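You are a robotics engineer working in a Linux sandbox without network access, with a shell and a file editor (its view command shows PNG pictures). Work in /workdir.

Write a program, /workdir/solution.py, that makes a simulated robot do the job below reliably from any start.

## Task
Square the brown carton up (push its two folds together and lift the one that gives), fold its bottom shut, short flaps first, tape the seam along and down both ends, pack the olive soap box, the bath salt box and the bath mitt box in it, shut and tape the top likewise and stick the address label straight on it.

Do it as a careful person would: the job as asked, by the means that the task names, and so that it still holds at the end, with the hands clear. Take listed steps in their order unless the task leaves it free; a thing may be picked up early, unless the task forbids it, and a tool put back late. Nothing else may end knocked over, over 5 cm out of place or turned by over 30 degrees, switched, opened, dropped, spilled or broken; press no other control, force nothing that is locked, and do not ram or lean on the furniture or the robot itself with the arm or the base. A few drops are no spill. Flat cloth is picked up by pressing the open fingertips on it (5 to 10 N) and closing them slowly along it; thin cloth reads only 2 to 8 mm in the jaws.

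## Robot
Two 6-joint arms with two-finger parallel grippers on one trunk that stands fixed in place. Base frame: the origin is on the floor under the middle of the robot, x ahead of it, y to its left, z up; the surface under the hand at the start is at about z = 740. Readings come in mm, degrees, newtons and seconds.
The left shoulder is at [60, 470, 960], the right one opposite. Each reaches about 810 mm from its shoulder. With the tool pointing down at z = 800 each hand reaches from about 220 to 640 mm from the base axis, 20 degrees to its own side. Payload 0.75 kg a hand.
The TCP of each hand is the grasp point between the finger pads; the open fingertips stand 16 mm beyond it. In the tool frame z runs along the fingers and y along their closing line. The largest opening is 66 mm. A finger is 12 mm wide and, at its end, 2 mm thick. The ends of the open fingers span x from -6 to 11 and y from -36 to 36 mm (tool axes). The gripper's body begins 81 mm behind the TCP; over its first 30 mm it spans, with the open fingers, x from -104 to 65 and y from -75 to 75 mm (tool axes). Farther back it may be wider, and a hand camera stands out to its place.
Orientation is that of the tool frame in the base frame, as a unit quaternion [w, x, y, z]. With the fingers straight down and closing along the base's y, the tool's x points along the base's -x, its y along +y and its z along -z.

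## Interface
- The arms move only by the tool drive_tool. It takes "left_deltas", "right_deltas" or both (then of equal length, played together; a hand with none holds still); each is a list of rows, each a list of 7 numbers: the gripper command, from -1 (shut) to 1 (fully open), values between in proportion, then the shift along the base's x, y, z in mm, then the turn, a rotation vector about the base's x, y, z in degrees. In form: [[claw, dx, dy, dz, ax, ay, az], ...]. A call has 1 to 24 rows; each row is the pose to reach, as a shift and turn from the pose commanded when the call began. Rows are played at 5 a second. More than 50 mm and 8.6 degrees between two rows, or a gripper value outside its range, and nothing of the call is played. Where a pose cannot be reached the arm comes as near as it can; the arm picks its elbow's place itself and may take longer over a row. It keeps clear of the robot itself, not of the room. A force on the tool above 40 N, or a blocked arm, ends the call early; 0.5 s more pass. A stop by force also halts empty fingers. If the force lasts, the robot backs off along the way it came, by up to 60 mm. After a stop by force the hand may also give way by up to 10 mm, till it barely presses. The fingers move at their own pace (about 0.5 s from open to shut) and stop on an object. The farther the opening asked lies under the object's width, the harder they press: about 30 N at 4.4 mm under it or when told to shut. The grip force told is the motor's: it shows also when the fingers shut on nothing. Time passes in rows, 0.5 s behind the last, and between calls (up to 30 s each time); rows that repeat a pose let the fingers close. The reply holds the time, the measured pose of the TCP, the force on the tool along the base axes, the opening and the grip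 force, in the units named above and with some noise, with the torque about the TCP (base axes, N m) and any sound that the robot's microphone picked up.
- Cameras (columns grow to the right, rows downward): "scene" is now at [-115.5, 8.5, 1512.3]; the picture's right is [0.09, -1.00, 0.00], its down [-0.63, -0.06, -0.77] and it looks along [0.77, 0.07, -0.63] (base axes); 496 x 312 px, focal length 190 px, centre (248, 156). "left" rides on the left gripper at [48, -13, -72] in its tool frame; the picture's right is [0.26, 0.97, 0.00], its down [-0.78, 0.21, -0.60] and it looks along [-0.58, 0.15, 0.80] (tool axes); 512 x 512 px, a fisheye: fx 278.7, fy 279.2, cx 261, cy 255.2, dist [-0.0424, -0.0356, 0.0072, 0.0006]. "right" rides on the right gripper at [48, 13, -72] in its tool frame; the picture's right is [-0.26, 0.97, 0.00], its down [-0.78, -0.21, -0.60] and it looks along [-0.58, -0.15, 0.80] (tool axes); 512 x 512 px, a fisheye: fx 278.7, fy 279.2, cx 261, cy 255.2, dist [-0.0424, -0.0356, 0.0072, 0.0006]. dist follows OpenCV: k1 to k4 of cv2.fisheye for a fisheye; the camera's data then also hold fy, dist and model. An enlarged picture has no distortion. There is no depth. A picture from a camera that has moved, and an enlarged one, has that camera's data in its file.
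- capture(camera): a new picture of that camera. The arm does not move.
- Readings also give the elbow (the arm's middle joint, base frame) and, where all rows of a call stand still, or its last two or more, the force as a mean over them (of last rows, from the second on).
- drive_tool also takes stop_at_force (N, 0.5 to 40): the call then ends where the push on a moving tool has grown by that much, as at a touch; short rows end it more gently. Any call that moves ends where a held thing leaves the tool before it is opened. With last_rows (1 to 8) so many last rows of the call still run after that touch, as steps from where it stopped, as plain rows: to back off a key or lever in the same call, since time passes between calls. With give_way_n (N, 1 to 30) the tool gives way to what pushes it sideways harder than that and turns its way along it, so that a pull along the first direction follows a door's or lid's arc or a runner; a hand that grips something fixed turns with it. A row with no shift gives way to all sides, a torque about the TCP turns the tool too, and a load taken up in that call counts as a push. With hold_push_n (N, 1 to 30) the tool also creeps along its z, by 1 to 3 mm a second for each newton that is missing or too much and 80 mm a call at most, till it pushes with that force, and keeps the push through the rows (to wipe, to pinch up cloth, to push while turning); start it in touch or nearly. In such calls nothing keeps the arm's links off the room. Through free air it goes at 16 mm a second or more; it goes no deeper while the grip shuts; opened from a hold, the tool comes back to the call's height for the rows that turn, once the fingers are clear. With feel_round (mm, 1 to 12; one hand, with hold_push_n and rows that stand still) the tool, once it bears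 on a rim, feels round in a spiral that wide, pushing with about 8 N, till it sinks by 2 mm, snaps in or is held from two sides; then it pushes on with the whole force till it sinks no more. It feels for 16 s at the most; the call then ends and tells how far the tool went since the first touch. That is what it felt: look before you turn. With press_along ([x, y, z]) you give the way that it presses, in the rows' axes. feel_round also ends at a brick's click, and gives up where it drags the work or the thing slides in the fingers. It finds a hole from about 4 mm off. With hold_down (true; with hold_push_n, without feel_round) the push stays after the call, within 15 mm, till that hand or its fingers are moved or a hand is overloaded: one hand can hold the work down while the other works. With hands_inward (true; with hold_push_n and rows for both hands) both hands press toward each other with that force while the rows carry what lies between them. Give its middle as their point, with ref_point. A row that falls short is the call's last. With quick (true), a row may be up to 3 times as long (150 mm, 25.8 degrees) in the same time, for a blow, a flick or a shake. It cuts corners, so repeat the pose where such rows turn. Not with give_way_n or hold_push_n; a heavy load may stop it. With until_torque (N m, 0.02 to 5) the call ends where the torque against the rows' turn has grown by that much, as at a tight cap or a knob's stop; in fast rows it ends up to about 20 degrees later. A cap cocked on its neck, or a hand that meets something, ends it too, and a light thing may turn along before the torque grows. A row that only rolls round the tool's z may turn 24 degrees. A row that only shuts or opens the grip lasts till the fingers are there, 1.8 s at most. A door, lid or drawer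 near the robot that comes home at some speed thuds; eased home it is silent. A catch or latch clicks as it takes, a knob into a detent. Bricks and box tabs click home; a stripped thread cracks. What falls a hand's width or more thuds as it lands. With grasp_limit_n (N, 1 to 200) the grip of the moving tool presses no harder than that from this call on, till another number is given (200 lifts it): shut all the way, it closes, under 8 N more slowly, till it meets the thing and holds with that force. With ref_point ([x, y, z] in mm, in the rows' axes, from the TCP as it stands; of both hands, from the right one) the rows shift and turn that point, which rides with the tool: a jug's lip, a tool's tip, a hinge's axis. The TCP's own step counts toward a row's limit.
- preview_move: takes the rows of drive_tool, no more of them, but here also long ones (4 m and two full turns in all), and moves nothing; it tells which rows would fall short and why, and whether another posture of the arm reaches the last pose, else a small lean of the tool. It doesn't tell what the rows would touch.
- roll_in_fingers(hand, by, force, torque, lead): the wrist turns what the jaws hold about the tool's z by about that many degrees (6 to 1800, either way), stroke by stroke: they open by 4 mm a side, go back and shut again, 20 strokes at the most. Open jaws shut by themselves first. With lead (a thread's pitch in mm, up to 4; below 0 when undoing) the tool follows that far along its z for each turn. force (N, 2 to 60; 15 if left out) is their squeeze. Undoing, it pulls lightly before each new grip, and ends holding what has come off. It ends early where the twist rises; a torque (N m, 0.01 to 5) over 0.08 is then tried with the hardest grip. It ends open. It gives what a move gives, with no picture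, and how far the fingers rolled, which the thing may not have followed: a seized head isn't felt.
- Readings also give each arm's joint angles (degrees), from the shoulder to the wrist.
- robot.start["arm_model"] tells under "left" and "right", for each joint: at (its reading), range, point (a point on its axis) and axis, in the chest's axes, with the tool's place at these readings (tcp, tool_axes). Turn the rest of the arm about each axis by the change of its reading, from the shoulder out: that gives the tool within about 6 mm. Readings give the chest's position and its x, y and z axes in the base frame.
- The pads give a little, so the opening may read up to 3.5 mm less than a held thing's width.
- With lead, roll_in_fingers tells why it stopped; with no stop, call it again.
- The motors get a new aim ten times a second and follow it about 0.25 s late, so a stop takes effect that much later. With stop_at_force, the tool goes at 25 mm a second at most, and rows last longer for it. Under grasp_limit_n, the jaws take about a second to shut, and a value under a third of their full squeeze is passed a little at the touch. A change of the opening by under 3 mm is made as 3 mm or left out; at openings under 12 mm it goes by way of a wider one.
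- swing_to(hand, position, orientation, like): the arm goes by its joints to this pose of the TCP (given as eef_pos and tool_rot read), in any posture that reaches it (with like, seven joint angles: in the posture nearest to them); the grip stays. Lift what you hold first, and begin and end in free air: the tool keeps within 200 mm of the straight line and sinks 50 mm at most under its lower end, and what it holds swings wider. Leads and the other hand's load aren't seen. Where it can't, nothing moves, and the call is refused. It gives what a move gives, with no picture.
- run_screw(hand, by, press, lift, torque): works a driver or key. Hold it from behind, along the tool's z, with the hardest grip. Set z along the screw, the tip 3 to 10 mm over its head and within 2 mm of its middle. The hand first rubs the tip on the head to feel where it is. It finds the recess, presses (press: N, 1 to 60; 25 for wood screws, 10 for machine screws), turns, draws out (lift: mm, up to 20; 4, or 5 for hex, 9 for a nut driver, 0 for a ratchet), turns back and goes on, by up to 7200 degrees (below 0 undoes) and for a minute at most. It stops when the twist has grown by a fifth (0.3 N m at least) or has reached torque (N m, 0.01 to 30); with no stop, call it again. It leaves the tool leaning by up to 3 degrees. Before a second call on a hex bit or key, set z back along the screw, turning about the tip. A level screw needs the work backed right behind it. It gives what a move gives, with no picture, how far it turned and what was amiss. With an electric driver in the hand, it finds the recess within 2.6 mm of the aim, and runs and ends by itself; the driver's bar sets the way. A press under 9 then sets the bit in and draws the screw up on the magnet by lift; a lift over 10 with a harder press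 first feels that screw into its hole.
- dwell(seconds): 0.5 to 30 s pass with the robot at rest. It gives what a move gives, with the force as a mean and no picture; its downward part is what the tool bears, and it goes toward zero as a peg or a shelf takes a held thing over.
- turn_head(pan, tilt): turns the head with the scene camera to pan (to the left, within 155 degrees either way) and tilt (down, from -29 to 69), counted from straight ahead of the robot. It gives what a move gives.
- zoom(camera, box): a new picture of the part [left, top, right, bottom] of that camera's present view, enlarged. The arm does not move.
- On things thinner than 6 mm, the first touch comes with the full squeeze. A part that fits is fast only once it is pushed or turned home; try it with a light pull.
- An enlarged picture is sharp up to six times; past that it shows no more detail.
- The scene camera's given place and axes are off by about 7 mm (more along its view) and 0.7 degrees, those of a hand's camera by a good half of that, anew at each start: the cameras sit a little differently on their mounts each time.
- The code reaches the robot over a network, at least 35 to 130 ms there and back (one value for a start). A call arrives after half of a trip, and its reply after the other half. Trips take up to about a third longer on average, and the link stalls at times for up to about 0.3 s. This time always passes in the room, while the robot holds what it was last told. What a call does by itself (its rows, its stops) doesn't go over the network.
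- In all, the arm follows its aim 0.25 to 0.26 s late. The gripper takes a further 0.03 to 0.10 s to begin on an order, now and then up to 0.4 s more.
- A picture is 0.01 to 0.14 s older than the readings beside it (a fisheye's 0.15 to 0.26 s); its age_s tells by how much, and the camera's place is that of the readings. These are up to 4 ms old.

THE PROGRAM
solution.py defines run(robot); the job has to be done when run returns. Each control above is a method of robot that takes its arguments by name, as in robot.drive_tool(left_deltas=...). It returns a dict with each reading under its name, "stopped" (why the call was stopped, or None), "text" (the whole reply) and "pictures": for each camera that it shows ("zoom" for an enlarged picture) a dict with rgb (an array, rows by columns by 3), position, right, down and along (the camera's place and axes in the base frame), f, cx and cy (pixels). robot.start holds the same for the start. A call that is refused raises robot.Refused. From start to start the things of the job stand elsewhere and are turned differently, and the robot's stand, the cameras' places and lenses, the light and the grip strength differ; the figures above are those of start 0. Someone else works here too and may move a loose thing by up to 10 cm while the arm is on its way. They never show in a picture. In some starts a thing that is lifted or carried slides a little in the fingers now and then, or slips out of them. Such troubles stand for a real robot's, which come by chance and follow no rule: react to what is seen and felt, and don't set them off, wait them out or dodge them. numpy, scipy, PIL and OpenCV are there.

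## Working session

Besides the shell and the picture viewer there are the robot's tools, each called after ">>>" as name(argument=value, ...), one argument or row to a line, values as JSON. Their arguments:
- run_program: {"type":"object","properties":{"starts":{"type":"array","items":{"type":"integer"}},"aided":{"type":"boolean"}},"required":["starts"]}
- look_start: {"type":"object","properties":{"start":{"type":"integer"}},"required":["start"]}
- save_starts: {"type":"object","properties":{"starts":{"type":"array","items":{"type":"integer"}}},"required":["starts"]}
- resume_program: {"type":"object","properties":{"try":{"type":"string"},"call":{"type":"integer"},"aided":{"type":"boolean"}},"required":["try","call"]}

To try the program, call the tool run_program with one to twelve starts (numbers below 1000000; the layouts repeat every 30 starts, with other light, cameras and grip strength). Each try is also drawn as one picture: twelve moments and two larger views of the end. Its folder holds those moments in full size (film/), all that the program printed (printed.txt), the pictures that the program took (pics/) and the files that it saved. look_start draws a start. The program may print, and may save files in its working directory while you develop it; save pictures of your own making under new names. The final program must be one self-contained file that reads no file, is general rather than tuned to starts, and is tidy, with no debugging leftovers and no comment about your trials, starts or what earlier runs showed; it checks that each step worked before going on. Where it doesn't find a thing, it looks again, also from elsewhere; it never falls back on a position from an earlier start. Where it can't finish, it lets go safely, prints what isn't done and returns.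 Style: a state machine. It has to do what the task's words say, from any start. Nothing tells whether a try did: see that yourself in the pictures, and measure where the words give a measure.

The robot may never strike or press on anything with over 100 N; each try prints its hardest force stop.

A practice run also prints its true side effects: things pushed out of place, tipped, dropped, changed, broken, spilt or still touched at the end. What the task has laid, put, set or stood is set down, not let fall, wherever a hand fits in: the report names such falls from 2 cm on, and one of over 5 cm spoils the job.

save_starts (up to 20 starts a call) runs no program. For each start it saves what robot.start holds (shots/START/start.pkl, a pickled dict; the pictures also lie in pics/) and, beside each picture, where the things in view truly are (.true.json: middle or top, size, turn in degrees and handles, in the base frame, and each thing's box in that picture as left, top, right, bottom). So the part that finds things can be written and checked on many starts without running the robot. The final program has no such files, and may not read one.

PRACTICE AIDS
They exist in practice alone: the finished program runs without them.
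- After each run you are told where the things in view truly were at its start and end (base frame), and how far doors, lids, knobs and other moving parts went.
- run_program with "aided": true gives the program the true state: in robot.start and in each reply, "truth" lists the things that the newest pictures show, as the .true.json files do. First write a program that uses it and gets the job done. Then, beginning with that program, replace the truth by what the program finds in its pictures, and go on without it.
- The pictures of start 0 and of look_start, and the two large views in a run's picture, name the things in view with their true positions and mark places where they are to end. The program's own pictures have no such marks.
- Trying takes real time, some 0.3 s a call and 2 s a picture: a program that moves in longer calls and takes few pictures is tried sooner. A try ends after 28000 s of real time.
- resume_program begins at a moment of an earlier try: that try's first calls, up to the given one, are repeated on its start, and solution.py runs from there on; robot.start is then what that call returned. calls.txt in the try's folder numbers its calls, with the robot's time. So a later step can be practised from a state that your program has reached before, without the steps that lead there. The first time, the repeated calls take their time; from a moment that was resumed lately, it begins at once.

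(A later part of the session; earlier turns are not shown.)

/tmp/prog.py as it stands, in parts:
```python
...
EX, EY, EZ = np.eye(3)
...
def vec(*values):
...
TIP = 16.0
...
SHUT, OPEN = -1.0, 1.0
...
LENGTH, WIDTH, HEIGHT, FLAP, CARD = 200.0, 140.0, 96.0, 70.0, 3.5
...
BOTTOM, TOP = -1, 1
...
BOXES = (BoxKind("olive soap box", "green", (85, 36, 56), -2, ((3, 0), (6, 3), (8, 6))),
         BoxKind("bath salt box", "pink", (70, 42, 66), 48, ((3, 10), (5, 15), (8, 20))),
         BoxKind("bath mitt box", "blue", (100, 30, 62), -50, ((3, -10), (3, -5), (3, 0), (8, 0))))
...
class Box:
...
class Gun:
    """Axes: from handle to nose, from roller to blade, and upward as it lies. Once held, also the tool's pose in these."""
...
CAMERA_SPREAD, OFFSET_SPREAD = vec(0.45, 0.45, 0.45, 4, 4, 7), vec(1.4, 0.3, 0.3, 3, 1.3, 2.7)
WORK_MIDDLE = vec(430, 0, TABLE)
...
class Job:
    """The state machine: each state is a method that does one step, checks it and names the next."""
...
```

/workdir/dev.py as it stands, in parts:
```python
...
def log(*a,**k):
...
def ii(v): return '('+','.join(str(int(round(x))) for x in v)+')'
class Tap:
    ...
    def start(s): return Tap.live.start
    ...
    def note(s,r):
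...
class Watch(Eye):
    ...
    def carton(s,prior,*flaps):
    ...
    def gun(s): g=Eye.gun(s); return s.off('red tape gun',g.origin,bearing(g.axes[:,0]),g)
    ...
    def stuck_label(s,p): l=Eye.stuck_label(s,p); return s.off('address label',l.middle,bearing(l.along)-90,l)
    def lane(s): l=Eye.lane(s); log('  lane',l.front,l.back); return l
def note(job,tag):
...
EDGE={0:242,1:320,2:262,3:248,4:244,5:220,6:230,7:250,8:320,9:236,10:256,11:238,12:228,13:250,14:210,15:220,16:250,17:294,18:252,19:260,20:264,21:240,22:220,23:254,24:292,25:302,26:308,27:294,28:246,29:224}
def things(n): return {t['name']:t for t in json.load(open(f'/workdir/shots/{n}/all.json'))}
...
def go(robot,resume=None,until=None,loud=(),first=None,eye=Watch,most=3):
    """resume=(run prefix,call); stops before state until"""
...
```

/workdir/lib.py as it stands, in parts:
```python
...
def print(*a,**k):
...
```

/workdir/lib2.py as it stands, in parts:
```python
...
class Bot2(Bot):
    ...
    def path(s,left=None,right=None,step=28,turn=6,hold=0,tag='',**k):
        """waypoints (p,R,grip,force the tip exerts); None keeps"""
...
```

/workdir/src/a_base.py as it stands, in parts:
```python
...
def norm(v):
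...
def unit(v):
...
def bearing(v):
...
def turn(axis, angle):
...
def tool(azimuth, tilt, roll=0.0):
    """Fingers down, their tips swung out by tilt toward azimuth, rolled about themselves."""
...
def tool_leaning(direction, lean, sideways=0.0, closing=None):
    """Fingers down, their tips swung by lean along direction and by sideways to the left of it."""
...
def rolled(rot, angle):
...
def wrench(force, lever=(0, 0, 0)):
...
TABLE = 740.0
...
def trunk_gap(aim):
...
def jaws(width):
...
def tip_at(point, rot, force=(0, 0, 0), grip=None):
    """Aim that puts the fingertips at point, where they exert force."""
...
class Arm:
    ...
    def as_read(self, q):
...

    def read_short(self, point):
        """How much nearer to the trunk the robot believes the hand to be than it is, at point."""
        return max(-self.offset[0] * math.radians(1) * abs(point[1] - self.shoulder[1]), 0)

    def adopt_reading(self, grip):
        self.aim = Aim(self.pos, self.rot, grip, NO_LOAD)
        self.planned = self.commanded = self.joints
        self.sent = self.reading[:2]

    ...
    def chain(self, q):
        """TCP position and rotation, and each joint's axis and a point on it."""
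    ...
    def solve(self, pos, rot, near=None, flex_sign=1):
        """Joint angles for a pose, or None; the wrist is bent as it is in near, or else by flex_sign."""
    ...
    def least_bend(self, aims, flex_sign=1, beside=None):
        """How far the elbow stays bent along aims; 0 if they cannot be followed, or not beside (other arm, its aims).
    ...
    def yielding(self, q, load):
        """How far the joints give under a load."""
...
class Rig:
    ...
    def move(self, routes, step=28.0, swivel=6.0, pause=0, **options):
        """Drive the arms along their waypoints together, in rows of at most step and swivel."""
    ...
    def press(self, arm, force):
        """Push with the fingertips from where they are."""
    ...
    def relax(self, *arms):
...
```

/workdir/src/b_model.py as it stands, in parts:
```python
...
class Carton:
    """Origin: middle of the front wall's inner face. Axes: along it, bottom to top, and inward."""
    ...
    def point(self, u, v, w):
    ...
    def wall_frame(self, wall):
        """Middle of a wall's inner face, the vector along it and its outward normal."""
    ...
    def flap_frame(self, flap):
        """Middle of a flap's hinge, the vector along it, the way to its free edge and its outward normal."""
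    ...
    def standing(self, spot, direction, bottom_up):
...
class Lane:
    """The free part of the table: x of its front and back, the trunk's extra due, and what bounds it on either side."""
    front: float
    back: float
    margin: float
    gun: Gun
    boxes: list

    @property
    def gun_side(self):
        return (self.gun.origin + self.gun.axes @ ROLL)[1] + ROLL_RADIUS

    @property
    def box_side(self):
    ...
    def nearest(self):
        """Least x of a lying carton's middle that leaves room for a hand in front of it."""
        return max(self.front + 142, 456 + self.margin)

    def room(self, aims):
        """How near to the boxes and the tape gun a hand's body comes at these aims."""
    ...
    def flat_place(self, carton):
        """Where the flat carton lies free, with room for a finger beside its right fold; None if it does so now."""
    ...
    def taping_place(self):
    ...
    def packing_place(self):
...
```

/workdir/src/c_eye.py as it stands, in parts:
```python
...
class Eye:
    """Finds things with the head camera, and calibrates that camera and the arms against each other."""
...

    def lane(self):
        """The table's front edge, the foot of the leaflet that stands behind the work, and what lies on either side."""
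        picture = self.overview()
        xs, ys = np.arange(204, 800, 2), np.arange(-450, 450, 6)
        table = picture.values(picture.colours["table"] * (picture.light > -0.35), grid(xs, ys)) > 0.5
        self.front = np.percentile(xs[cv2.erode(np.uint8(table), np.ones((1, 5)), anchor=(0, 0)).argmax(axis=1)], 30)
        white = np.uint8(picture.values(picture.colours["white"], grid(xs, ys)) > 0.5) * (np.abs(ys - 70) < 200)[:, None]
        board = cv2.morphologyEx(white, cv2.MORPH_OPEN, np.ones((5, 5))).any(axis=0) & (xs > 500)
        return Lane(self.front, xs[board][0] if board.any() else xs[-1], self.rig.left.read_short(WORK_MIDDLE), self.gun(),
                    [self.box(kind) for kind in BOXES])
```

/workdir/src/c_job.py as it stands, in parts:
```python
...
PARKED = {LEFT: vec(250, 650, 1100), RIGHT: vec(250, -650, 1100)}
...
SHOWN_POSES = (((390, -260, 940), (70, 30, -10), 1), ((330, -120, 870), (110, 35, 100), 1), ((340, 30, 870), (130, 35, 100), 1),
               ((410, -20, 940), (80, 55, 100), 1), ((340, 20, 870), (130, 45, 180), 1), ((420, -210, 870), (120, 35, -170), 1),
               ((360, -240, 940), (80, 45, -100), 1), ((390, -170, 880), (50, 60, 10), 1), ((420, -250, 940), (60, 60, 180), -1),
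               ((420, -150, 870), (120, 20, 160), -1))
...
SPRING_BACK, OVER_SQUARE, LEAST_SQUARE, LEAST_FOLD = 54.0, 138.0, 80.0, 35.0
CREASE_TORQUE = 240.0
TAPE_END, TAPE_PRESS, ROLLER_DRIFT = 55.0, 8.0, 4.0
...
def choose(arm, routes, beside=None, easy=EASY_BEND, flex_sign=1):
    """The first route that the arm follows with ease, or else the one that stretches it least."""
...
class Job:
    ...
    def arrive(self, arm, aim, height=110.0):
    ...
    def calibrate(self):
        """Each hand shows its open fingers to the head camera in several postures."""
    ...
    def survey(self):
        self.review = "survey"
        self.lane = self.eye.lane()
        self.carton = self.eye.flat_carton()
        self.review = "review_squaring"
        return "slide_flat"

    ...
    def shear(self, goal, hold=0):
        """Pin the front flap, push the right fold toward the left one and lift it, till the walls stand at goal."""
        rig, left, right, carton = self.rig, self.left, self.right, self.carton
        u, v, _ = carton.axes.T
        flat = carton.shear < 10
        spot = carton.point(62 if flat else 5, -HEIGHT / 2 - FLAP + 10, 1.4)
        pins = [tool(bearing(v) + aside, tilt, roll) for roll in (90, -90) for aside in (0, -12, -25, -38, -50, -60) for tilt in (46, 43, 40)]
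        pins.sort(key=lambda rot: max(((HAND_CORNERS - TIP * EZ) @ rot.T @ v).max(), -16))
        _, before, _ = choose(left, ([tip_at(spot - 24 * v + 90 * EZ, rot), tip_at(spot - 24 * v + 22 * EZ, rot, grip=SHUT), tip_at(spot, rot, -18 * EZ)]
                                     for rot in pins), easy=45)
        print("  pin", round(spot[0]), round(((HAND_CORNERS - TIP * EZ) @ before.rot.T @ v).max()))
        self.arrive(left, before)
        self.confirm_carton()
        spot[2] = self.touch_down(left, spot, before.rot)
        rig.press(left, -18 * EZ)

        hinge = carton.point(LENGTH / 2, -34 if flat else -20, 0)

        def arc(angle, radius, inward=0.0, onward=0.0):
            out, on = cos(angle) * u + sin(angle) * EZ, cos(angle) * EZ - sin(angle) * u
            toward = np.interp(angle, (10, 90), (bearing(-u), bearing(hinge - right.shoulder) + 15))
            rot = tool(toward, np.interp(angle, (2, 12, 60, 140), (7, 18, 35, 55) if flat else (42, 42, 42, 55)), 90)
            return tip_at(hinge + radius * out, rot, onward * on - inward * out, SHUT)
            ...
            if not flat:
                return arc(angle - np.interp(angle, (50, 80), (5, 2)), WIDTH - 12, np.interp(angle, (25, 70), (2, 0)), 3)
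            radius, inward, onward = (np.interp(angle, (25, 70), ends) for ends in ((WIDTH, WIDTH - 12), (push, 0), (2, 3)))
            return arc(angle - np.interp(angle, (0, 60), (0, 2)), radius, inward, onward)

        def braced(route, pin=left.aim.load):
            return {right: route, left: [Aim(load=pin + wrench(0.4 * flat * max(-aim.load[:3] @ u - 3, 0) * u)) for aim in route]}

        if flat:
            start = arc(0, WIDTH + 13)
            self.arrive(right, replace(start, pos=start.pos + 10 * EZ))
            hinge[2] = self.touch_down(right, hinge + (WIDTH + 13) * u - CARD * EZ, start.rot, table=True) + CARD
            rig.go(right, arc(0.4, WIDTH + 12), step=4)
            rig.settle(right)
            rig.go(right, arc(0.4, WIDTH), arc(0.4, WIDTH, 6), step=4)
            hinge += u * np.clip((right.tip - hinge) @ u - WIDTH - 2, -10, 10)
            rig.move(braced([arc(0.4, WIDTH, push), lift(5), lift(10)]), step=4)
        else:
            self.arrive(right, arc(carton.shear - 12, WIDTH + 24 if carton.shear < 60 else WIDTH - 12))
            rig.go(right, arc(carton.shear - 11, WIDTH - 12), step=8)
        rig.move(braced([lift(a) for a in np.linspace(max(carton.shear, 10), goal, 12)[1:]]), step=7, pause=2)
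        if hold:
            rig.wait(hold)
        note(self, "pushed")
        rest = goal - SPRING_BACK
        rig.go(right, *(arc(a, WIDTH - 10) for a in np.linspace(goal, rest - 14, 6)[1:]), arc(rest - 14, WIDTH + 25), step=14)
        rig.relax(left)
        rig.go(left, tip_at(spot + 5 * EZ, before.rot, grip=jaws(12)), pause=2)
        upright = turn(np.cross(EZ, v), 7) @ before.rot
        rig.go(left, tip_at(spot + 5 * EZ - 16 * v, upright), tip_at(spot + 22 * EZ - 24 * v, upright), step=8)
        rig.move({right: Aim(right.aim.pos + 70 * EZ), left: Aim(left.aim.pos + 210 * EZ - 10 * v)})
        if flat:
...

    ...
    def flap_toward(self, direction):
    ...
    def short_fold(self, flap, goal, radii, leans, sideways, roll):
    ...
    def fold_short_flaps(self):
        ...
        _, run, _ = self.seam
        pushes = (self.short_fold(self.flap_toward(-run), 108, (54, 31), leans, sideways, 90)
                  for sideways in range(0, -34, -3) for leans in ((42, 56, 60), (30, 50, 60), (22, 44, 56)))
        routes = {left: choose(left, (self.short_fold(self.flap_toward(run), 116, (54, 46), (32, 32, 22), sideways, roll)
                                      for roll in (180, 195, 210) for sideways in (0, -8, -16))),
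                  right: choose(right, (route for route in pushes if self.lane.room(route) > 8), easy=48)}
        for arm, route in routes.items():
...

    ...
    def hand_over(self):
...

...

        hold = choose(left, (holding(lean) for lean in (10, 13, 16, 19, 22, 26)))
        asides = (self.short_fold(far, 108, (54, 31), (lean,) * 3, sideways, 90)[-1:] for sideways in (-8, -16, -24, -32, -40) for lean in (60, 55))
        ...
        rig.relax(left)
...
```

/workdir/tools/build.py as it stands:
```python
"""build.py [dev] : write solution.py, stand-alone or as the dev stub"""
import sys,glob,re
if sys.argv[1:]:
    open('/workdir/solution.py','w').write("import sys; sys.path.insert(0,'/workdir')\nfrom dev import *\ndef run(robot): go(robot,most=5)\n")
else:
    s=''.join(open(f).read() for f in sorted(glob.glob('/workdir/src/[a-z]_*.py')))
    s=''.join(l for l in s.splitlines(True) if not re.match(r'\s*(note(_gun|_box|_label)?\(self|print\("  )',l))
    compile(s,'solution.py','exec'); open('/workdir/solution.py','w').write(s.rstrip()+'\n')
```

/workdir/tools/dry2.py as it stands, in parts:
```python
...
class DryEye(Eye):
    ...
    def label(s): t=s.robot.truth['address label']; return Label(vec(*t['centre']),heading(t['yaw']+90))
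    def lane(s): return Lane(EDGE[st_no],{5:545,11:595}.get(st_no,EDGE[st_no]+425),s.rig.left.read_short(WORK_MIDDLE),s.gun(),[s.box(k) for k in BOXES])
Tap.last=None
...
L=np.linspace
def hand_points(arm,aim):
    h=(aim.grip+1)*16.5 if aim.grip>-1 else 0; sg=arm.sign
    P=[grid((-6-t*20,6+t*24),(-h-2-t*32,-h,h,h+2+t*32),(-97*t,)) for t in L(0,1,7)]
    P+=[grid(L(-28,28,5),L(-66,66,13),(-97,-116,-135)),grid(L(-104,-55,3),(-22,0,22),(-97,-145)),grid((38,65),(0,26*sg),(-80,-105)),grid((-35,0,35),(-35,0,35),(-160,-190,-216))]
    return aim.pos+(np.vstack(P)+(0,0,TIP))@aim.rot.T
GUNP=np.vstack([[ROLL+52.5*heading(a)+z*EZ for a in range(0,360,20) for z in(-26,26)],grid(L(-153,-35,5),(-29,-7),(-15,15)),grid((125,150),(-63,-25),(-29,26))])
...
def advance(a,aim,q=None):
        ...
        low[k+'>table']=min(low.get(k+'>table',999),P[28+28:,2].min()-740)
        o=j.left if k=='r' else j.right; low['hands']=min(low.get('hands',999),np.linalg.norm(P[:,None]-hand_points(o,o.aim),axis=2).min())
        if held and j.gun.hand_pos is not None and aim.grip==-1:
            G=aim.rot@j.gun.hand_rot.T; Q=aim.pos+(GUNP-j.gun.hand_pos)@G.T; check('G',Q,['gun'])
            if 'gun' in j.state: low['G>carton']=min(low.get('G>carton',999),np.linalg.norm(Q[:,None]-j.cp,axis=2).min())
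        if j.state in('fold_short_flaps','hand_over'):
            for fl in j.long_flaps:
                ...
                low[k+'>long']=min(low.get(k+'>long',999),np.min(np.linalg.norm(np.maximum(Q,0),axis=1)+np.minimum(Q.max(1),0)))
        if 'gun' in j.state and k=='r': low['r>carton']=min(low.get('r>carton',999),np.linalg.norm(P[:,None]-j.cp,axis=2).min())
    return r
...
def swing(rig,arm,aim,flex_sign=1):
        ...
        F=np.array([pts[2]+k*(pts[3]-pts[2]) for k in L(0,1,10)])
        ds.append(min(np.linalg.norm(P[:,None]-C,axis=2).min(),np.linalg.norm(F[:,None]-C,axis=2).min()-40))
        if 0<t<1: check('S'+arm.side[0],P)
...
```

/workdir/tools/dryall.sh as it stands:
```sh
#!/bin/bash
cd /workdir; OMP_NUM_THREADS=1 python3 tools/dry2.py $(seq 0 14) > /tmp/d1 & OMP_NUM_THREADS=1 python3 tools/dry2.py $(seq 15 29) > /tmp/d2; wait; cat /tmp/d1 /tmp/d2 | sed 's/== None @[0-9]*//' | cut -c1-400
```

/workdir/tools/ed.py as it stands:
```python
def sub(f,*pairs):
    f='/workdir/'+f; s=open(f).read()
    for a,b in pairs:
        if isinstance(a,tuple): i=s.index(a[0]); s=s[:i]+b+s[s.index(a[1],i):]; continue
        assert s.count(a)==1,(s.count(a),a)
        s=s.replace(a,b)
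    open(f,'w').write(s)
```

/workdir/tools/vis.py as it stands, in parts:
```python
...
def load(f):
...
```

```bash
cd /workdir && cat > tools/quick.py <<'EOF'
"""quick.py: a Job with the lane of a layout, for planning tests"""
import sys,os,pickle,json; sys.path.insert(0,'/workdir')
from dev import *
import builtins; print=builtins.print
class Rb:
    def __init__(s,st): s.start=st
def job_of(n,seed=None):
    st=pickle.load(open(f'/workdir/shots/{n}/start.pkl','rb')); T=things(n); j=Job(Rb(st))
    if seed is not None:
        r=np.random.default_rng(n+1000*seed)
        for a in j.rig.arms: a.offset=r.normal(size=6)*OFFSET_SPREAD
    g=T['red tape gun']; j.lane=Lane(EDGE[n],{5:545,11:595}.get(n,EDGE[n]+425),j.left.read_short(WORK_MIDDLE),Gun(vec(*g['centre']),turn(EZ,g['yaw'])),
      [Box(k,vec(*T[k.name]['centre'][:2],T[k.name]['foot_top_z'][1]),T[k.name]['yaw']) for k in BOXES]); return j
def stand(j,end):
    j.end=end; j.carton=Carton(vec(0,0,0),np.eye(3),90).standing(*(j.lane.taping_place() if end==BOTTOM else j.lane.packing_place()),end==BOTTOM)
L=np.linspace
def g3(x,y,z): return np.array([(a,b,c) for a in x for b in y for c in z],float)
def hand_pts(sg,h=0):
    P=[g3((-6-t*20,6+t*24),(-h-2-t*32,h+2+t*32),(-97*t,)) for t in L(0,1,12)]
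    P+=[g3(L(-28,28,5),L(-66,66,13),(-97,-116,-135)),g3(L(-104,-55,6),(-22,0,22),(-97,-120,-145)),g3((38,65),(0,26*sg),(-80,-105)),g3((-35,0,35),(-35,0,35),(-160,-190,-216))]
    return np.vstack(P)+(0,0,TIP)
def plate_gap(c,fl,P):
    h,al,o,n=c.flap_frame(fl); Q=np.abs((P-h-35*o-CARD/2*n)@np.array([unit(al),o,n]).T)-(norm(al)/2,35,CARD/2); return np.min(np.linalg.norm(np.maximum(Q,0),axis=1)+np.minimum(Q.max(1),0))
def wall_gap(c,w,P):
    m,al,n=c.wall_frame(w); Q=np.abs((P-m-CARD/2*n)@np.array([unit(al),c.axes[:,1],n]).T)-(norm(al)/2,48-w%2*CARD,CARD/2); return np.min(np.linalg.norm(np.maximum(Q,0),axis=1)+np.minimum(Q.max(1),0))
EOF
cat > /tmp/q1.py <<'EOF'
import sys; sys.path.insert(0,'/workdir/tools')
from quick import *
H=hand_pts(1)
for n,end in ((0,TOP),(7,TOP),(24,TOP),(24,BOTTOM),(9,BOTTOM),(9,TOP),(10,TOP)):
    j=job_of(n); stand(j,end); top,run,across=j.seam; print(n,end,ii(j.carton.middle))
    def holding(lean):
        rot = rolled(tool_leaning(-run, lean, -4), 180); low = top + 36 * across - 5 * run - 19 * EZ
        return [tip_at(low + 23 * run + 70 * EZ, rot, grip=OPEN), tip_at(low + 23 * run + 4 * EZ, rot), tip_at(low, rot)]
    hold=choose(j.left,(holding(l) for l in (10, 13, 16, 19, 22, 26)))
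    for roll in (90,-90,0,180):
        o=f' roll{roll:4}'
        for leans in ((42,56,60),):
          for sw in (0,-8,-16,-24,-32):
            r=j.short_fold(j.flap_toward(-run),108,(54,31),leans,sw,roll)
            g=min(plate_gap(j.carton,fl,a.pos+H@a.rot.T) for a in r for fl in j.long_flaps)
            o+=f' | {sw}: b{j.right.least_bend(r):.0f} room{j.lane.room(r):.0f} g{g:.0f} h{j.right.least_bend(r[-1:],1,(j.left,hold)):.0f}'
        print(o)
EOF
python3 /tmp/q1.py
```

```text
0 1 (360,31,790)
 roll  90 | 0: b0 room46 g40 h0 | -8: b0 room32 g32 h0 | -16: b0 room19 g25 h0 | -24: b47 room5 g14 h53 | -32: b62 room-10 g4 h66
 roll -90 | 0: b0 room38 g40 h0 | -8: b0 room24 g32 h0 | -16: b23 room20 g25 h35 | -24: b49 room16 g15 h54 | -32: b63 room11 g5 h67
 roll   0 | 0: b0 room36 g26 h0 | -8: b0 room22 g16 h0 | -16: b0 room16 g12 h0 | -24: b47 room12 g5 h52 | -32: b62 room7 g1 h65
 roll 180 | 0: b0 room36 g36 h0 | -8: b0 room22 g33 h0 | -16: b28 room16 g26 h37 | -24: b50 room12 g14 h55 | -32: b64 room7 g3 h68
7 1 (360,25,790)
 roll  90 | 0: b0 room12 g40 h0 | -8: b0 room1 g32 h0 | -16: b27 room-4 g25 h38 | -24: b50 room-8 g14 h56 | -32: b64 room-6 g4 h68
 roll -90 | 0: b0 room30 g40 h0 | -8: b0 room24 g32 h0 | -16: b30 room22 g25 h39 | -24: b51 room24 g15 h57 | -32: b65 room19 g5 h69
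 roll   0 | 0: b0 room27 g26 h0 | -8: b0 room22 g16 h0 | -16: b0 room20 g12 h0 | -24: b50 room21 g5 h54 | -32: b64 room15 g1 h67
 roll 180 | 0: b0 room27 g36 h0 | -8: b0 room22 g33 h0 | -16: b33 room20 g26 h41 | -24: b53 room21 g14 h58 | -32: b66 room15 g3 h70
24 1 (378,51,790)
 roll  90 | 0: b0 room18 g40 h0 | -8: b0 room2 g32 h0 | -16: b0 room-5 g25 h0 | -24: b0 room-12 g14 h0 | -32: b46 room-14 g4 h52
 roll -90 | 0: b0 room25 g40 h0 | -8: b0 room23 g32 h0 | -16: b0 room20 g25 h0 | -24: b0 room16 g15 h0 | -32: b47 room11 g5 h53
 roll   0 | 0: b0 room22 g26 h0 | -8: b0 room19 g16 h0 | -16: b0 room16 g12 h0 | -24: b0 room12 g5 h0 | -32: b45 room7 g1 h50
 roll 180 | 0: b0 room22 g36 h0 | -8: b0 room19 g33 h0 | -16: b0 room16 g26 h0 | -24: b0 room12 g14 h0 | -32: b49 room7 g3 h54
24 -1 (378,51,859)
 roll  90 | 0: b0 room61 g40 h0 | -8: b0 room59 g32 h0 | -16: b0 room56 g25 h0 | -24: b0 room52 g14 h31 | -32: b38 room48 g4 h52
 roll -90 | 0: b0 room94 g40 h0 | -8: b0 room92 g32 h0 | -16: b0 room89 g25 h0 | -24: b0 room85 g15 h32 | -32: b39 room80 g5 h53
 roll   0 | 0: b0 room91 g26 h0 | -8: b0 room89 g16 h0 | -16: b0 room85 g12 h0 | -24: b0 room81 g5 h27 | -32: b37 room77 g1 h51
 roll 180 | 0: b0 room91 g36 h0 | -8: b0 room89 g33 h0 | -16: b0 room85 g26 h0 | -24: b0 room81 g14 h35 | -32: b42 room77 g3 h54
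9 -1 (360,-55,859)
 roll  90 | 0: b0 room115 g40 h29 | -8: b32 room96 g32 h50 | -16: b51 room79 g25 h63 | -24: b65 room70 g14 h75 | -32: b76 room63 g4 h84
 roll -90 | 0: b0 room114 g40 h31 | -8: b34 room102 g32 h50 | -16: b52 room97 g25 h64 | -24: b66 room90 g15 h75 | -32: b76 room85 g5 h85
 roll   0 | 0: b0 room110 g26 h0 | -8: b31 room98 g16 h48 | -16: b51 room94 g12 h62 | -24: b64 room88 g5 h74 | -32: b75 room83 g1 h84
 roll 180 | 0: b0 room110 g36 h33 | -8: b37 room98 g33 h52 | -16: b54 room94 g26 h65 | -24: b67 room88 g14 h76 | -32: b78 room83 g3 h86
9 1 (360,18,790)
 roll  90 | 0: b0 room148 g40 h0 | -8: b0 room135 g32 h0 | -16: b34 room125 g25 h42 | -24: b53 room119 g14 h59 | -32: b67 room114 g4 h71
 roll -90 | 0: b0 room148 g40 h0 | -8: b0 room135 g32 h0 | -16: b36 room125 g25 h44 | -24: b54 room119 g15 h59 | -32: b67 room115 g5 h71
 roll   0 | 0: b0 room121 g26 h0 | -8: b0 room137 g16 h0 | -16: b33 room127 g12 h40 | -24: b53 room121 g5 h57 | -32: b66 room116 g1 h70
 roll 180 | 0: b0 room115 g36 h0 | -8: b0 room105 g33 h0 | -16: b38 room102 g26 h45 | -24: b56 room104 g14 h60 | -32: b69 room104 g3 h72
10 1 (360,29,790)
 roll  90 | 0: b0 room46 g40 h0 | -8: b0 room32 g32 h0 | -16: b0 room19 g25 h0 | -24: b48 room5 g14 h54 | -32: b63 room-11 g4 h67
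 roll -90 | 0: b0 room38 g40 h0 | -8: b0 room24 g32 h0 | -16: b25 room20 g25 h37 | -24: b50 room16 g15 h55 | -32: b64 room11 g5 h68
 roll   0 | 0: b0 room36 g26 h0 | -8: b0 room22 g16 h0 | -16: b0 room16 g12 h0 | -24: b48 room12 g5 h53 | -32: b62 room7 g1 h66
 roll 180 | 0: b0 room36 g36 h0 | -8: b0 room22 g33 h0 | -16: b30 room16 g26 h38 | -24: b51 room12 g14 h56 | -32: b65 room7 g3 h69
```

```bash
cd /workdir && cat > /tmp/e3.py <<'EOF'
import sys; sys.path.insert(0,'/workdir/tools')
from ed import sub
sub('src/c_job.py',
(('        pins = [tool(bearing(v)','        self.arrive(left, before)'),
'''
        def pinning(rot):
            upright = turn(np.cross(EZ, v), 7) @ rot
            return [tip_at(spot - 24 * v + 90 * EZ, rot), tip_at(spot - 24 * v + 22 * EZ, rot, grip=SHUT), tip_at(spot, rot, -18 * EZ),
                    tip_at(spot + 5 * EZ, rot, grip=jaws(12)), tip_at(spot + 5 * EZ - 16 * v, upright),
                    tip_at(spot + 22 * EZ - 24 * v, upright), tip_at(spot + 232 * EZ - 34 * v, upright)]

        def overhang(rot):
            """How far the hand reaches over the fingertips, where the raised flap has to pass."""
            return max(((HAND_CORNERS - TIP * EZ) @ rot.T @ v).max(), -18) * flat

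        rots = [tool(bearing(v) + aside, tilt, roll) for roll in (90, -90) for aside in (0, -12, -22, -32, -42, -52, -60) for tilt in (47, 44, 41, 38)]
        before = choose(left, map(pinning, sorted(rots, key=overhang)), easy=48 if flat else EASY_BEND)[1]
        print("  pin", round(spot[0]), round(overhang(before.rot)))
'''),
(('''        rig.go(left, tip_at(spot + 5 * EZ, before.rot''','''        if flat:
            self.eye.calibrate()'''),
'''        *_, loosened, drawn, clear, high = pinning(before.rot)
        rig.go(left, loosened, pause=2)
        rig.go(left, drawn, clear, step=8)
        rig.move({right: Aim(right.aim.pos + 70 * EZ), left: high})
'''),
('''leans, sideways, 90)
                  for sideways in range(0, -34, -3) for leans in ((42, 56, 60), (30, 50, 60), (22, 44, 56)))''',
'''leans, sideways, -90)
                  for sideways in range(0, -37, -3) for leans in ((42, 56, 60), (30, 50, 60), (22, 44, 56)))'''),
('(route for route in pushes if self.lane.room(route) > 8), easy=48)}','(route for route in pushes if self.lane.room(route) > 4), easy=52)}'),
(('        hold = choose(left, (holding(lean)','        rig.relax(left)\n        note(self, "folded")'),
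'''        hold = choose(left, (holding(lean) for lean in (10, 13, 16, 19, 22, 26)), beside=(right, [right.aim]))
        rig.go(right, Aim(load=wrench(-8 * EZ)))
'''),
)
sub('tools/dry2.py',
("        if j.state in('fold_short_flaps','hand_over'):","        if j.state in('fold_short_flaps','hand_over') and k=='r':"),
("; low['hands']=min(low.get('hands',999),np.linalg.norm(P[:,None]-hand_points(o,o.aim),axis=2).min())","\n        if norm(o.aim.pos-aim.pos)<300: low['hands']=min(low.get('hands',999),cdist(P,hand_points(o,o.aim)).min())"),
("def hand_points(arm,aim):\n    h=(aim.grip+1)*16.5 if aim.grip>-1 else 0; sg=arm.sign\n","from functools import lru_cache\nfrom scipy.spatial.distance import cdist\ndef hand_points(arm,aim): return aim.pos+hand_local((aim.grip+1)*16.5 if aim.grip>-1 else 0,arm.sign)@aim.rot.T\n@lru_cache(None)\ndef hand_local(h,sg):\n"),
("    return aim.pos+(np.vstack(P)+(0,0,TIP))@aim.rot.T","    return np.vstack(P)+(0,0,TIP)"),
("np.linalg.norm(Q[:,None]-j.cp,axis=2).min()","cdist(Q,j.cp).min()"),("np.linalg.norm(P[:,None]-j.cp,axis=2).min()","cdist(P,j.cp).min()"),
("np.linalg.norm(P[:,None]-C,axis=2).min(),np.linalg.norm(F[:,None]-C,axis=2).min()","cdist(P,C).min(),cdist(F,C).min()"))
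EOF
python3 /tmp/e3.py && time P="  pin" OFF=1 tools/dryall.sh | sed -E 's/pin ([0-9]+) 0;//'
cat > /tmp/q2.py <<'EOF'
import sys; sys.path.insert(0,'/workdir/tools')
from quick import *
j=job_of(2); a=j.right; H=hand_pts(1,33)
P=[a.solve(*(lambda t:(t.pos,t.rot))(tip_at(vec(*p),tool(*o))),flex_sign=f) for p,o,f in SHOWN_POSES]; pk=a.solve(PARKED[RIGHT],tool(0,0))
def low(q0,q1): return min((p+H@r.T)[:,2].min() for t in L(0,1,30) for p,r,_,_ in [a.chain(q0+t*(q1-q0))])
Q=P+[pk]
for i,q in enumerate(Q): print(i,ii(q),ii([low(q,w) for w in Q]))
EOF
python3 /tmp/q2.py
```

```text
0   raise_flap r>table6; pin 350 -18;   fold_near_flap Srh>C(29@5)0;
1  pin 356 -18; 
2  pin 350 -8; 
3  pin 375 -18; 
4  pin 356 -18; 
5 == recover @39  slide_flat C>leaf-4;  slide_flat C>leaf-4;  raise flap: the work is out of the left arm's reach;  raise_flap C>leaf-4;
6  pin 350 -18;   take_gun gap1;  return_gun gap1;  take_gun gap1;  return_gun gap1;
7  pin 371 -18;   take_gun r>carton4;  return_gun r>carton5;
8  pin 368 -8;   take_gun G>feed4;  return_gun G>feed4;  take_gun G>feed4;  return_gun G>feed4;
9  pin 362 -18; 
10  pin 362 -18;   fold_near_flap Srh>C(29@5)0;
11  pin 346 -14; 
12  pin 350 -18;   turn_over l>mitt4;
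13  pin 350 -18; 
14  pin 346 -14; 
15  pin 368 -14; 
16  pin 356 -18; 
17  pin 350 -18; 
18  pin 356 -18;   turn_over r>gun3;
19  pin 356 -18; 
20  pin 356 -18; 
21   raise_flap r>table6; pin 350 -18;   fold_short_flaps r>long5;  fold_near_flap Srh>C(25@5)0;  tape_last_end r52;  turn_over r>gun3;
22  pin 368 -18;   fold_near_flap Srh>C(29@4)0;
23  pin 346 -14; 
24  pin 350 -18;   fold_short_flaps r>long-1;  hand_over r>long1;  fold_near_flap Srh>C(13@12)0;  take_gun r52;  tape_last_end r52;  cut_tape r52;  fold_short_flaps r>long2;  hand_over r>long2;
25  pin 350 -14; 
26  pin 374 -18; 
27  pin 350 -18;   fold_short_flaps r>long-1;  hand_over r>long1;  fold_near_flap Srh>C(13@12)0;  take_gun r51;  tape_first_end r54;  tape_last_end r52;  cut_tape r51;  return_gun r55;  fold_short_flaps r>long2;  hand_over r>long2;
28  pin 362 -18; 
29  pin 354 -18; 
0 (21,-3,119,31,47,-77) (934,850,850,911,865,863,915,865,898,864,934)
1 (37,19,108,44,52,-1) (850,850,850,850,850,850,850,850,837,838,850)
2 (48,46,60,37,72,8) (850,850,850,850,849,850,850,850,840,837,850)
3 (40,22,99,72,33,6) (911,850,850,911,865,863,911,865,885,864,911)
4 (44,44,68,48,72,77) (865,850,849,865,865,863,865,864,822,816,865)
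5 (20,27,94,37,71,73) (863,850,850,863,863,863,863,863,830,830,863)
6 (16,-5,129,58,48,159) (915,850,850,911,865,863,915,865,875,864,915)
7 (37,9,139,157,30,-156) (865,850,850,865,864,863,865,865,811,817,865)
8 (12,0,135,-84,-40,-127) (898,837,840,885,822,830,875,811,898,864,898)
9 (32,29,85,-158,-67,-116) (864,838,837,864,816,830,864,817,864,864,864)
10 (-43,-18,101,0,97,-43) (934,850,850,911,865,863,915,865,898,864,1084)
real	1m29.590s
user	2m51.562s
sys	0m0.540s
```

```bash
cd /workdir && python3 - <<'EOF'
import sys; sys.path.insert(0,'/workdir/tools')
from ed import sub
sub('src/c_job.py',("((360, -240, 940), (80, 45, -100), 1), ((390, -170, 880), (50, 60, 10), 1),","((390, -170, 880), (50, 60, 10), 1), ((360, -240, 940), (80, 45, -100), 1),"))
EOF
for s in 1 9 12 54 59 2 7 40; do echo -n "$s: "; grep -A4 "== open_carton" runs/080_start$s/log.txt | grep -E "look|pushed" | head -2| sed -E 's/ uz.*th=/ th=/; s/ T\([^)]*\)//' | cut -c1-90 | tr '\n' ' '; echo; done; grep -c raise_flap_further runs/07[5-9]*/log.txt runs/080*/log.txt | grep -v ":0"
cat > /tmp/q3.py <<'EOF'
import sys; sys.path.insert(0,'/workdir/tools')
from quick import *
for n,x,y in ((2,350,0),(8,368,-30)):
    j=job_of(n,0); print(n,j.left.offset,j.lane.margin,j.lane.nearest)
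    c=j.lane.flat_place(Carton(vec(0,0,0),np.eye(3))); print(ii(c.origin),bearing(c.axes[:,0])); u,v,_=c.axes.T; spot=c.point(62,-108,1.4)
    for tilt in (47,44,41,38):
        print(tilt,*[f"{a}:{j.left.least_bend([tip_at(spot-24*v+90*EZ,r),tip_at(spot-24*v+22*EZ,r),tip_at(spot,r,-18*EZ)]):.0f}/{((HAND_CORNERS-TIP*EZ)@r.T@v).max():.0f}" for a in (0,-12,-22,-32,-42,-52) for r in [tool(bearing(v)+a,tilt,90)]])
EOF
python3 /tmp/q3.py
```

```text
1:   look[108] mid(468,8,746) u-87 th=2 B(0,0,-42,0)  ERR(3,2,0) yaw-1 th0    pushed[128] mid(456,94,813) u-85 th=100 B(0,0,-41,0) 
9:   look[114] mid(463,-57,746) u-92 th=2 B(0,0,-39,0)  ERR(0,1,0) yaw-0 th0    pushed[139] mid(460,29,813) u-89 th=98 B(0,-1,-41,0) 
12:   look[106] mid(453,-32,746) u-90 th=2 B(0,0,-39,0)  ERR(5,-1,0) yaw-0 th0    pushed[126] mid(444,56,813) u-88 th=98 B(0,-3,-44,0) 
54:   look[127] mid(472,85,746) u-101 th=2 B(0,0,-39,0)  ERR(5,-5,0) yaw-1 th0    pushed[144] mid(481,172,813) u-99 th=97 B(0,0,-42,0) 
59:   look[107] mid(458,65,746) u-94 th=2 B(0,0,-39,0)  ERR(9,2,0) yaw0 th0    pushed[128] mid(451,150,813) u-91 th=98 B(0,0,-39,0) 
2:   look[106] mid(452,-29,746) u-85 th=2 B(0,0,-39,0)  ERR(10,4,0) yaw0 th0    pushed[126] mid(432,51,813) u-83 th=96 B(0,-2,29,0) 
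7:   look[111] mid(499,55,746) u-99 th=2 B(0,0,-36,0)  ERR(-3,-1,0) yaw0 th0    pushed[134] mid(514,140,813) u-99 th=99 B(0,0,-40,0) 
40:   look[126] mid(467,110,746) u-97 th=2 B(0,0,-42,0)  ERR(7,3,-1) yaw1 th0    pushed[145] mid(470,191,813) u-97 th=98 B(0,-1,-45,0) 
runs/080_start40/log.txt:1
runs/080_start54/log.txt:1
runs/080_start7/log.txt:1
2 [ 0.3 -0.2 -0.1 -7.3  2.3  3.1] 0 456
(458,42,744) -89.99999999999999
47 0:0/-26 -12:0/-20 -22:0/-14 -32:0/-7 -42:0/4 -52:0/18
44 0:0/-20 -12:0/-14 -22:91/-8 -32:96/-2 -42:100/7 -52:102/21
41 0:0/-14 -12:83/-8 -22:89/-2 -32:94/3 -42:98/11 -52:0/24
38 0:73/-8 -12:82/-2 -22:88/3 -32:93/8 -42:96/14 -52:0/27
8 [-2.4 -0.4 -0.4 -1.1 -3.  -0.5] 19.962714530304794 475.96271453030477
(476,6,744) -89.99999999999999
47 0:0/-26 -12:0/-20 -22:0/-14 -32:0/-7 -42:0/4 -52:0/18
44 0:0/-20 -12:0/-14 -22:78/-8 -32:0/-2 -42:0/7 -52:0/21
41 0:0/-14 -12:69/-8 -22:77/-2 -32:82/3 -42:0/11 -52:0/24
38 0:57/-8 -12:68/-2 -22:75/3 -32:80/8 -42:84/14 -52:86/27
```

```bash
cd /workdir && cat > /tmp/q3.py <<'EOF'
import sys; sys.path.insert(0,'/workdir/tools')
from quick import *
import dev; dev.log=print
for n,x,y in ((2,350,0),(8,368,-30)):
    j=job_of(n,0); a=j.left
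    c=j.lane.flat_place(Carton(vec(0,0,0),np.eye(3))); u,v,_=c.axes.T; spot=c.point(62,-108,1.4)
    for tilt,aside,roll in ((47,0,90),(47,0,-90),(44,0,90),(47,-12,90)):
        r=tool(bearing(v)+aside,tilt,roll); R=[tip_at(spot-24*v+90*EZ,r),tip_at(spot-24*v+22*EZ,r),tip_at(spot,r,-18*EZ)]
        o=[]
        for aim in R:
            q=a.solve(aim.pos,aim.rot); o.append(q is not None and (ii(q-a.offset),round(trunk_gap(aim)+4),round(trunk_gap(a.as_read(q+a.yielding(q,aim.load))))))
        print(n,tilt,aside,roll,o)
EOF
python3 /tmp/q3.py
```

```text
2 47 0 90 [('(77,43,78,-48,58,14)', 28, 9), ('(77,51,78,-51,54,21)', 13, 1), ('(75,55,75,-53,52,21)', 15, -5)]
2 47 0 -90 [('(77,42,81,-48,58,-165)', 28, 9), ('(77,50,80,-52,54,-158)', 13, 1), ('(75,54,77,-54,51,-158)', 15, -4)]
2 44 0 90 [('(76,43,78,-44,58,11)', 32, 13), ('(76,50,77,-48,53,18)', 18, 2), ('(74,54,75,-49,51,17)', 24, 2)]
2 47 -12 90 [('(76,38,88,-54,47,12)', 29, 12), ('(76,47,88,-61,43,22)', 14, 4), ('(73,50,85,-63,41,22)', 17, -2)]
8 47 0 90 [('(79,51,64,-51,67,10)', 44, 15), ('(79,59,63,-54,63,16)', 24, 2), ('(77,63,59,-55,61,15)', 31, -8)]
8 47 0 -90 [('(79,50,66,-52,66,-169)', 44, 16), ('(79,57,66,-55,62,-162)', 24, 2), ('(76,61,62,-55,60,-163)', 31, -8)]
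8 44 0 90 [('(78,51,63,-47,67,7)', 47, 19), ('(78,58,63,-50,63,13)', 33, 8), ('(76,62,59,-51,61,12)', 40, -2)]
8 47 -12 90 [('(78,45,76,-56,54,8)', 45, 18), ('(78,53,75,-61,51,16)', 26, 4), ('(75,57,72,-62,49,16)', 33, -4)]
```

```bash
cd /workdir && cat > /tmp/e4.py <<'EOF'
import sys; sys.path.insert(0,'/workdir/tools')
from ed import sub
sub('src/a_base.py',
(('    def read_short(self, point):','    def adopt_reading('),'''    def nearest_press(self, rot, force):
        """Least x at which the trunk lets the fingertips come down on the table and press there."""
        return next((x for x in range(340, 380, 3)
                     if self.least_bend([tip_at(vec(x - 24, -20, TABLE + 22), rot), tip_at(vec(x, -20, TABLE), rot, -force * EZ)])), 380)

'''))
sub('src/b_model.py',
('''x of its front and back, the trunk's extra due, and what bounds it on either side."""''','''x of its front and back, the least x for pinning a flap, and what bounds it on either side."""'''),
('    margin: float\n','    pin: float\n'),
('max(self.front + 142, 456 + self.margin)','max(self.front + 142, self.pin + 114)'))
sub('src/c_eye.py',
('    def lane(self):','    def lane(self, pin):'),
('''self.rig.left.read_short(WORK_MIDDLE), self.gun(),
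                    [self.box''','''pin, self.gun(), [self.box'''))
sub('src/c_job.py',
('self.eye.lane()','self.eye.lane(self.left.nearest_press(tool(0, 44, 90), PIN_FORCE))'),
('CREASE_TORQUE = 240.0','CREASE_TORQUE, PIN_FORCE = 240.0, 18.0'),
('tip_at(spot, rot, -18 * EZ),','tip_at(spot, rot, -PIN_FORCE * EZ),'),
('rig.press(left, -18 * EZ)','rig.press(left, -PIN_FORCE * EZ)'))
sub('dev.py',("    def lane(s): l=Eye.lane(s); log('  lane',l.front,l.back); return l","    def lane(s,p): l=Eye.lane(s,p); log('  lane',l.front,l.back,l.pin); return l"))
sub('tools/dry2.py',("def lane(s):","def lane(s,p):"),("s.rig.left.read_short(WORK_MIDDLE)","p"))
sub('tools/quick.py',("j.left.read_short(WORK_MIDDLE)","j.left.nearest_press(tool(0,44,90),18)"))
EOF
python3 /tmp/e4.py && P="  pin" OFF=1 tools/dryall.sh | sed -E 's/pin ([0-9]+) 0;//; s/(take|return)_gun [^;]*;//g; s/fold_near_flap Srh>C\(2.@.\)0;//' | tr -s ' ' | tr '\n' '|'; echo; SEED=1 P="  pin" OFF=1 tools/dryall.sh | sed -E 's/pin ([0-9]+) 0;//; s/(take|return)_gun [^;]*;//g; s/fold_near_flap Srh>C\(2.@.\)0;//' | tr -s ' ' | tr '\n' '|'
```

```text
0 pin 362 -18; |1 pin 362 -18; |2 pin 362 -18; |3 pin 350 -18; |4 pin 368 -18; |5 == recover @39 slide_flat C>leaf-4; slide_flat C>leaf-4; raise flap: the work is out of the left arm's reach; raise_flap C>leaf-4;|6 pin 350 -18; |7 pin 371 -18; |8 pin 386 -18; |9 pin 374 -18; |10 raise_flap r>table6; pin 374 -18; |11 pin 356 -18; open_carton r>gun5; |12 pin 362 -18; turn_over l>mitt4;|13 pin 350 -18; |14 pin 356 -18; |15 pin 380 -18; |16 pin 368 -18; |17 pin 350 -18; |18 pin 370 -18; turn_over r>gun3;|19 pin 368 -18; |20 pin 362 -18; |21 pin 352 -18; fold_short_flaps r>long5; tape_last_end r52; turn_over r>gun3;|22 raise_flap r>table6; pin 380 -18; |23 pin 360 -18; |24 pin 350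 -18; fold_short_flaps r>long-1; hand_over r>long1; fold_near_flap Srh>C(13@12)0; tape_last_end r52; cut_tape r52; fold_short_flaps r>long2; hand_over r>long2;|25 pin 362 -18; |26 pin 386 -18; |27 pin 350 -18; fold_short_flaps r>long-1; hand_over r>long1; fold_near_flap Srh>C(13@12)0; tape_first_end r54; tape_last_end r52; cut_tape r51; fold_short_flaps r>long2; hand_over r>long2;|28 pin 380 -18; |29 pin 360 -18; |
0 pin 362 -18; |1 raise_flap gap3; pin 356 -18; |2 pin 362 -18; |3 pin 375 -18; |4 pin 362 -18; |5 == recover @39 slide_flat C>leaf-4; slide_flat C>leaf-4; raise flap: the work is out of the left arm's reach; raise_flap C>leaf-4;|6 pin 350 -18; |7 pin 371 -18; |8 pin 362 -18; |9 pin 350 -18; |10 raise_flap r>table6; pin 386 -18; |11 pin 362 -18; open_carton r>gun3; |12 pin 368 -18; |13 pin 350 -18; |14 pin 368 -18; |15 pin 374 -18; |16 pin 374 -18; |17 pin 350 -18; |18 pin 350 -18; turn_over r>gun3;|19 pin 368 -18; |20 pin 350 -18; |21 pin 346 -18; fold_short_flaps r>long5; tape_last_end r52; turn_over r>gun3;|22 pin 362 -18; |23 pin 346 -18; |24 raise_flap r>table6; pin 368 -18; fold_short_flaps r>long-1; hand_over r>long1; fold_near_flap Srh>C(16@14)0; tape_last_end r52; cut_tape r52; fold_short_flaps r>long2; hand_over r>long2;|25 pin 386 -18; |26 pin 374 -18; fold_near_flap Srh>C(30@4)0;|27 raise_flap r>table6; pin 356 -18; fold_short_flaps r>long-1; hand_over r>long1; fold_near_flap Srh>C(13@12)0; tape_first_end r54; tape_last_end r52; cut_tape r51; fold_short_flaps r>long2;|28 pin 356 -18; |29 pin 366 -18; open_carton r>gun6; |
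```

```bash
cd /workdir
python3 tools/build.py dev; cat solution.py
```

```text
import sys; sys.path.insert(0,'/workdir')
from dev import *
def run(robot): go(robot,most=5)
```

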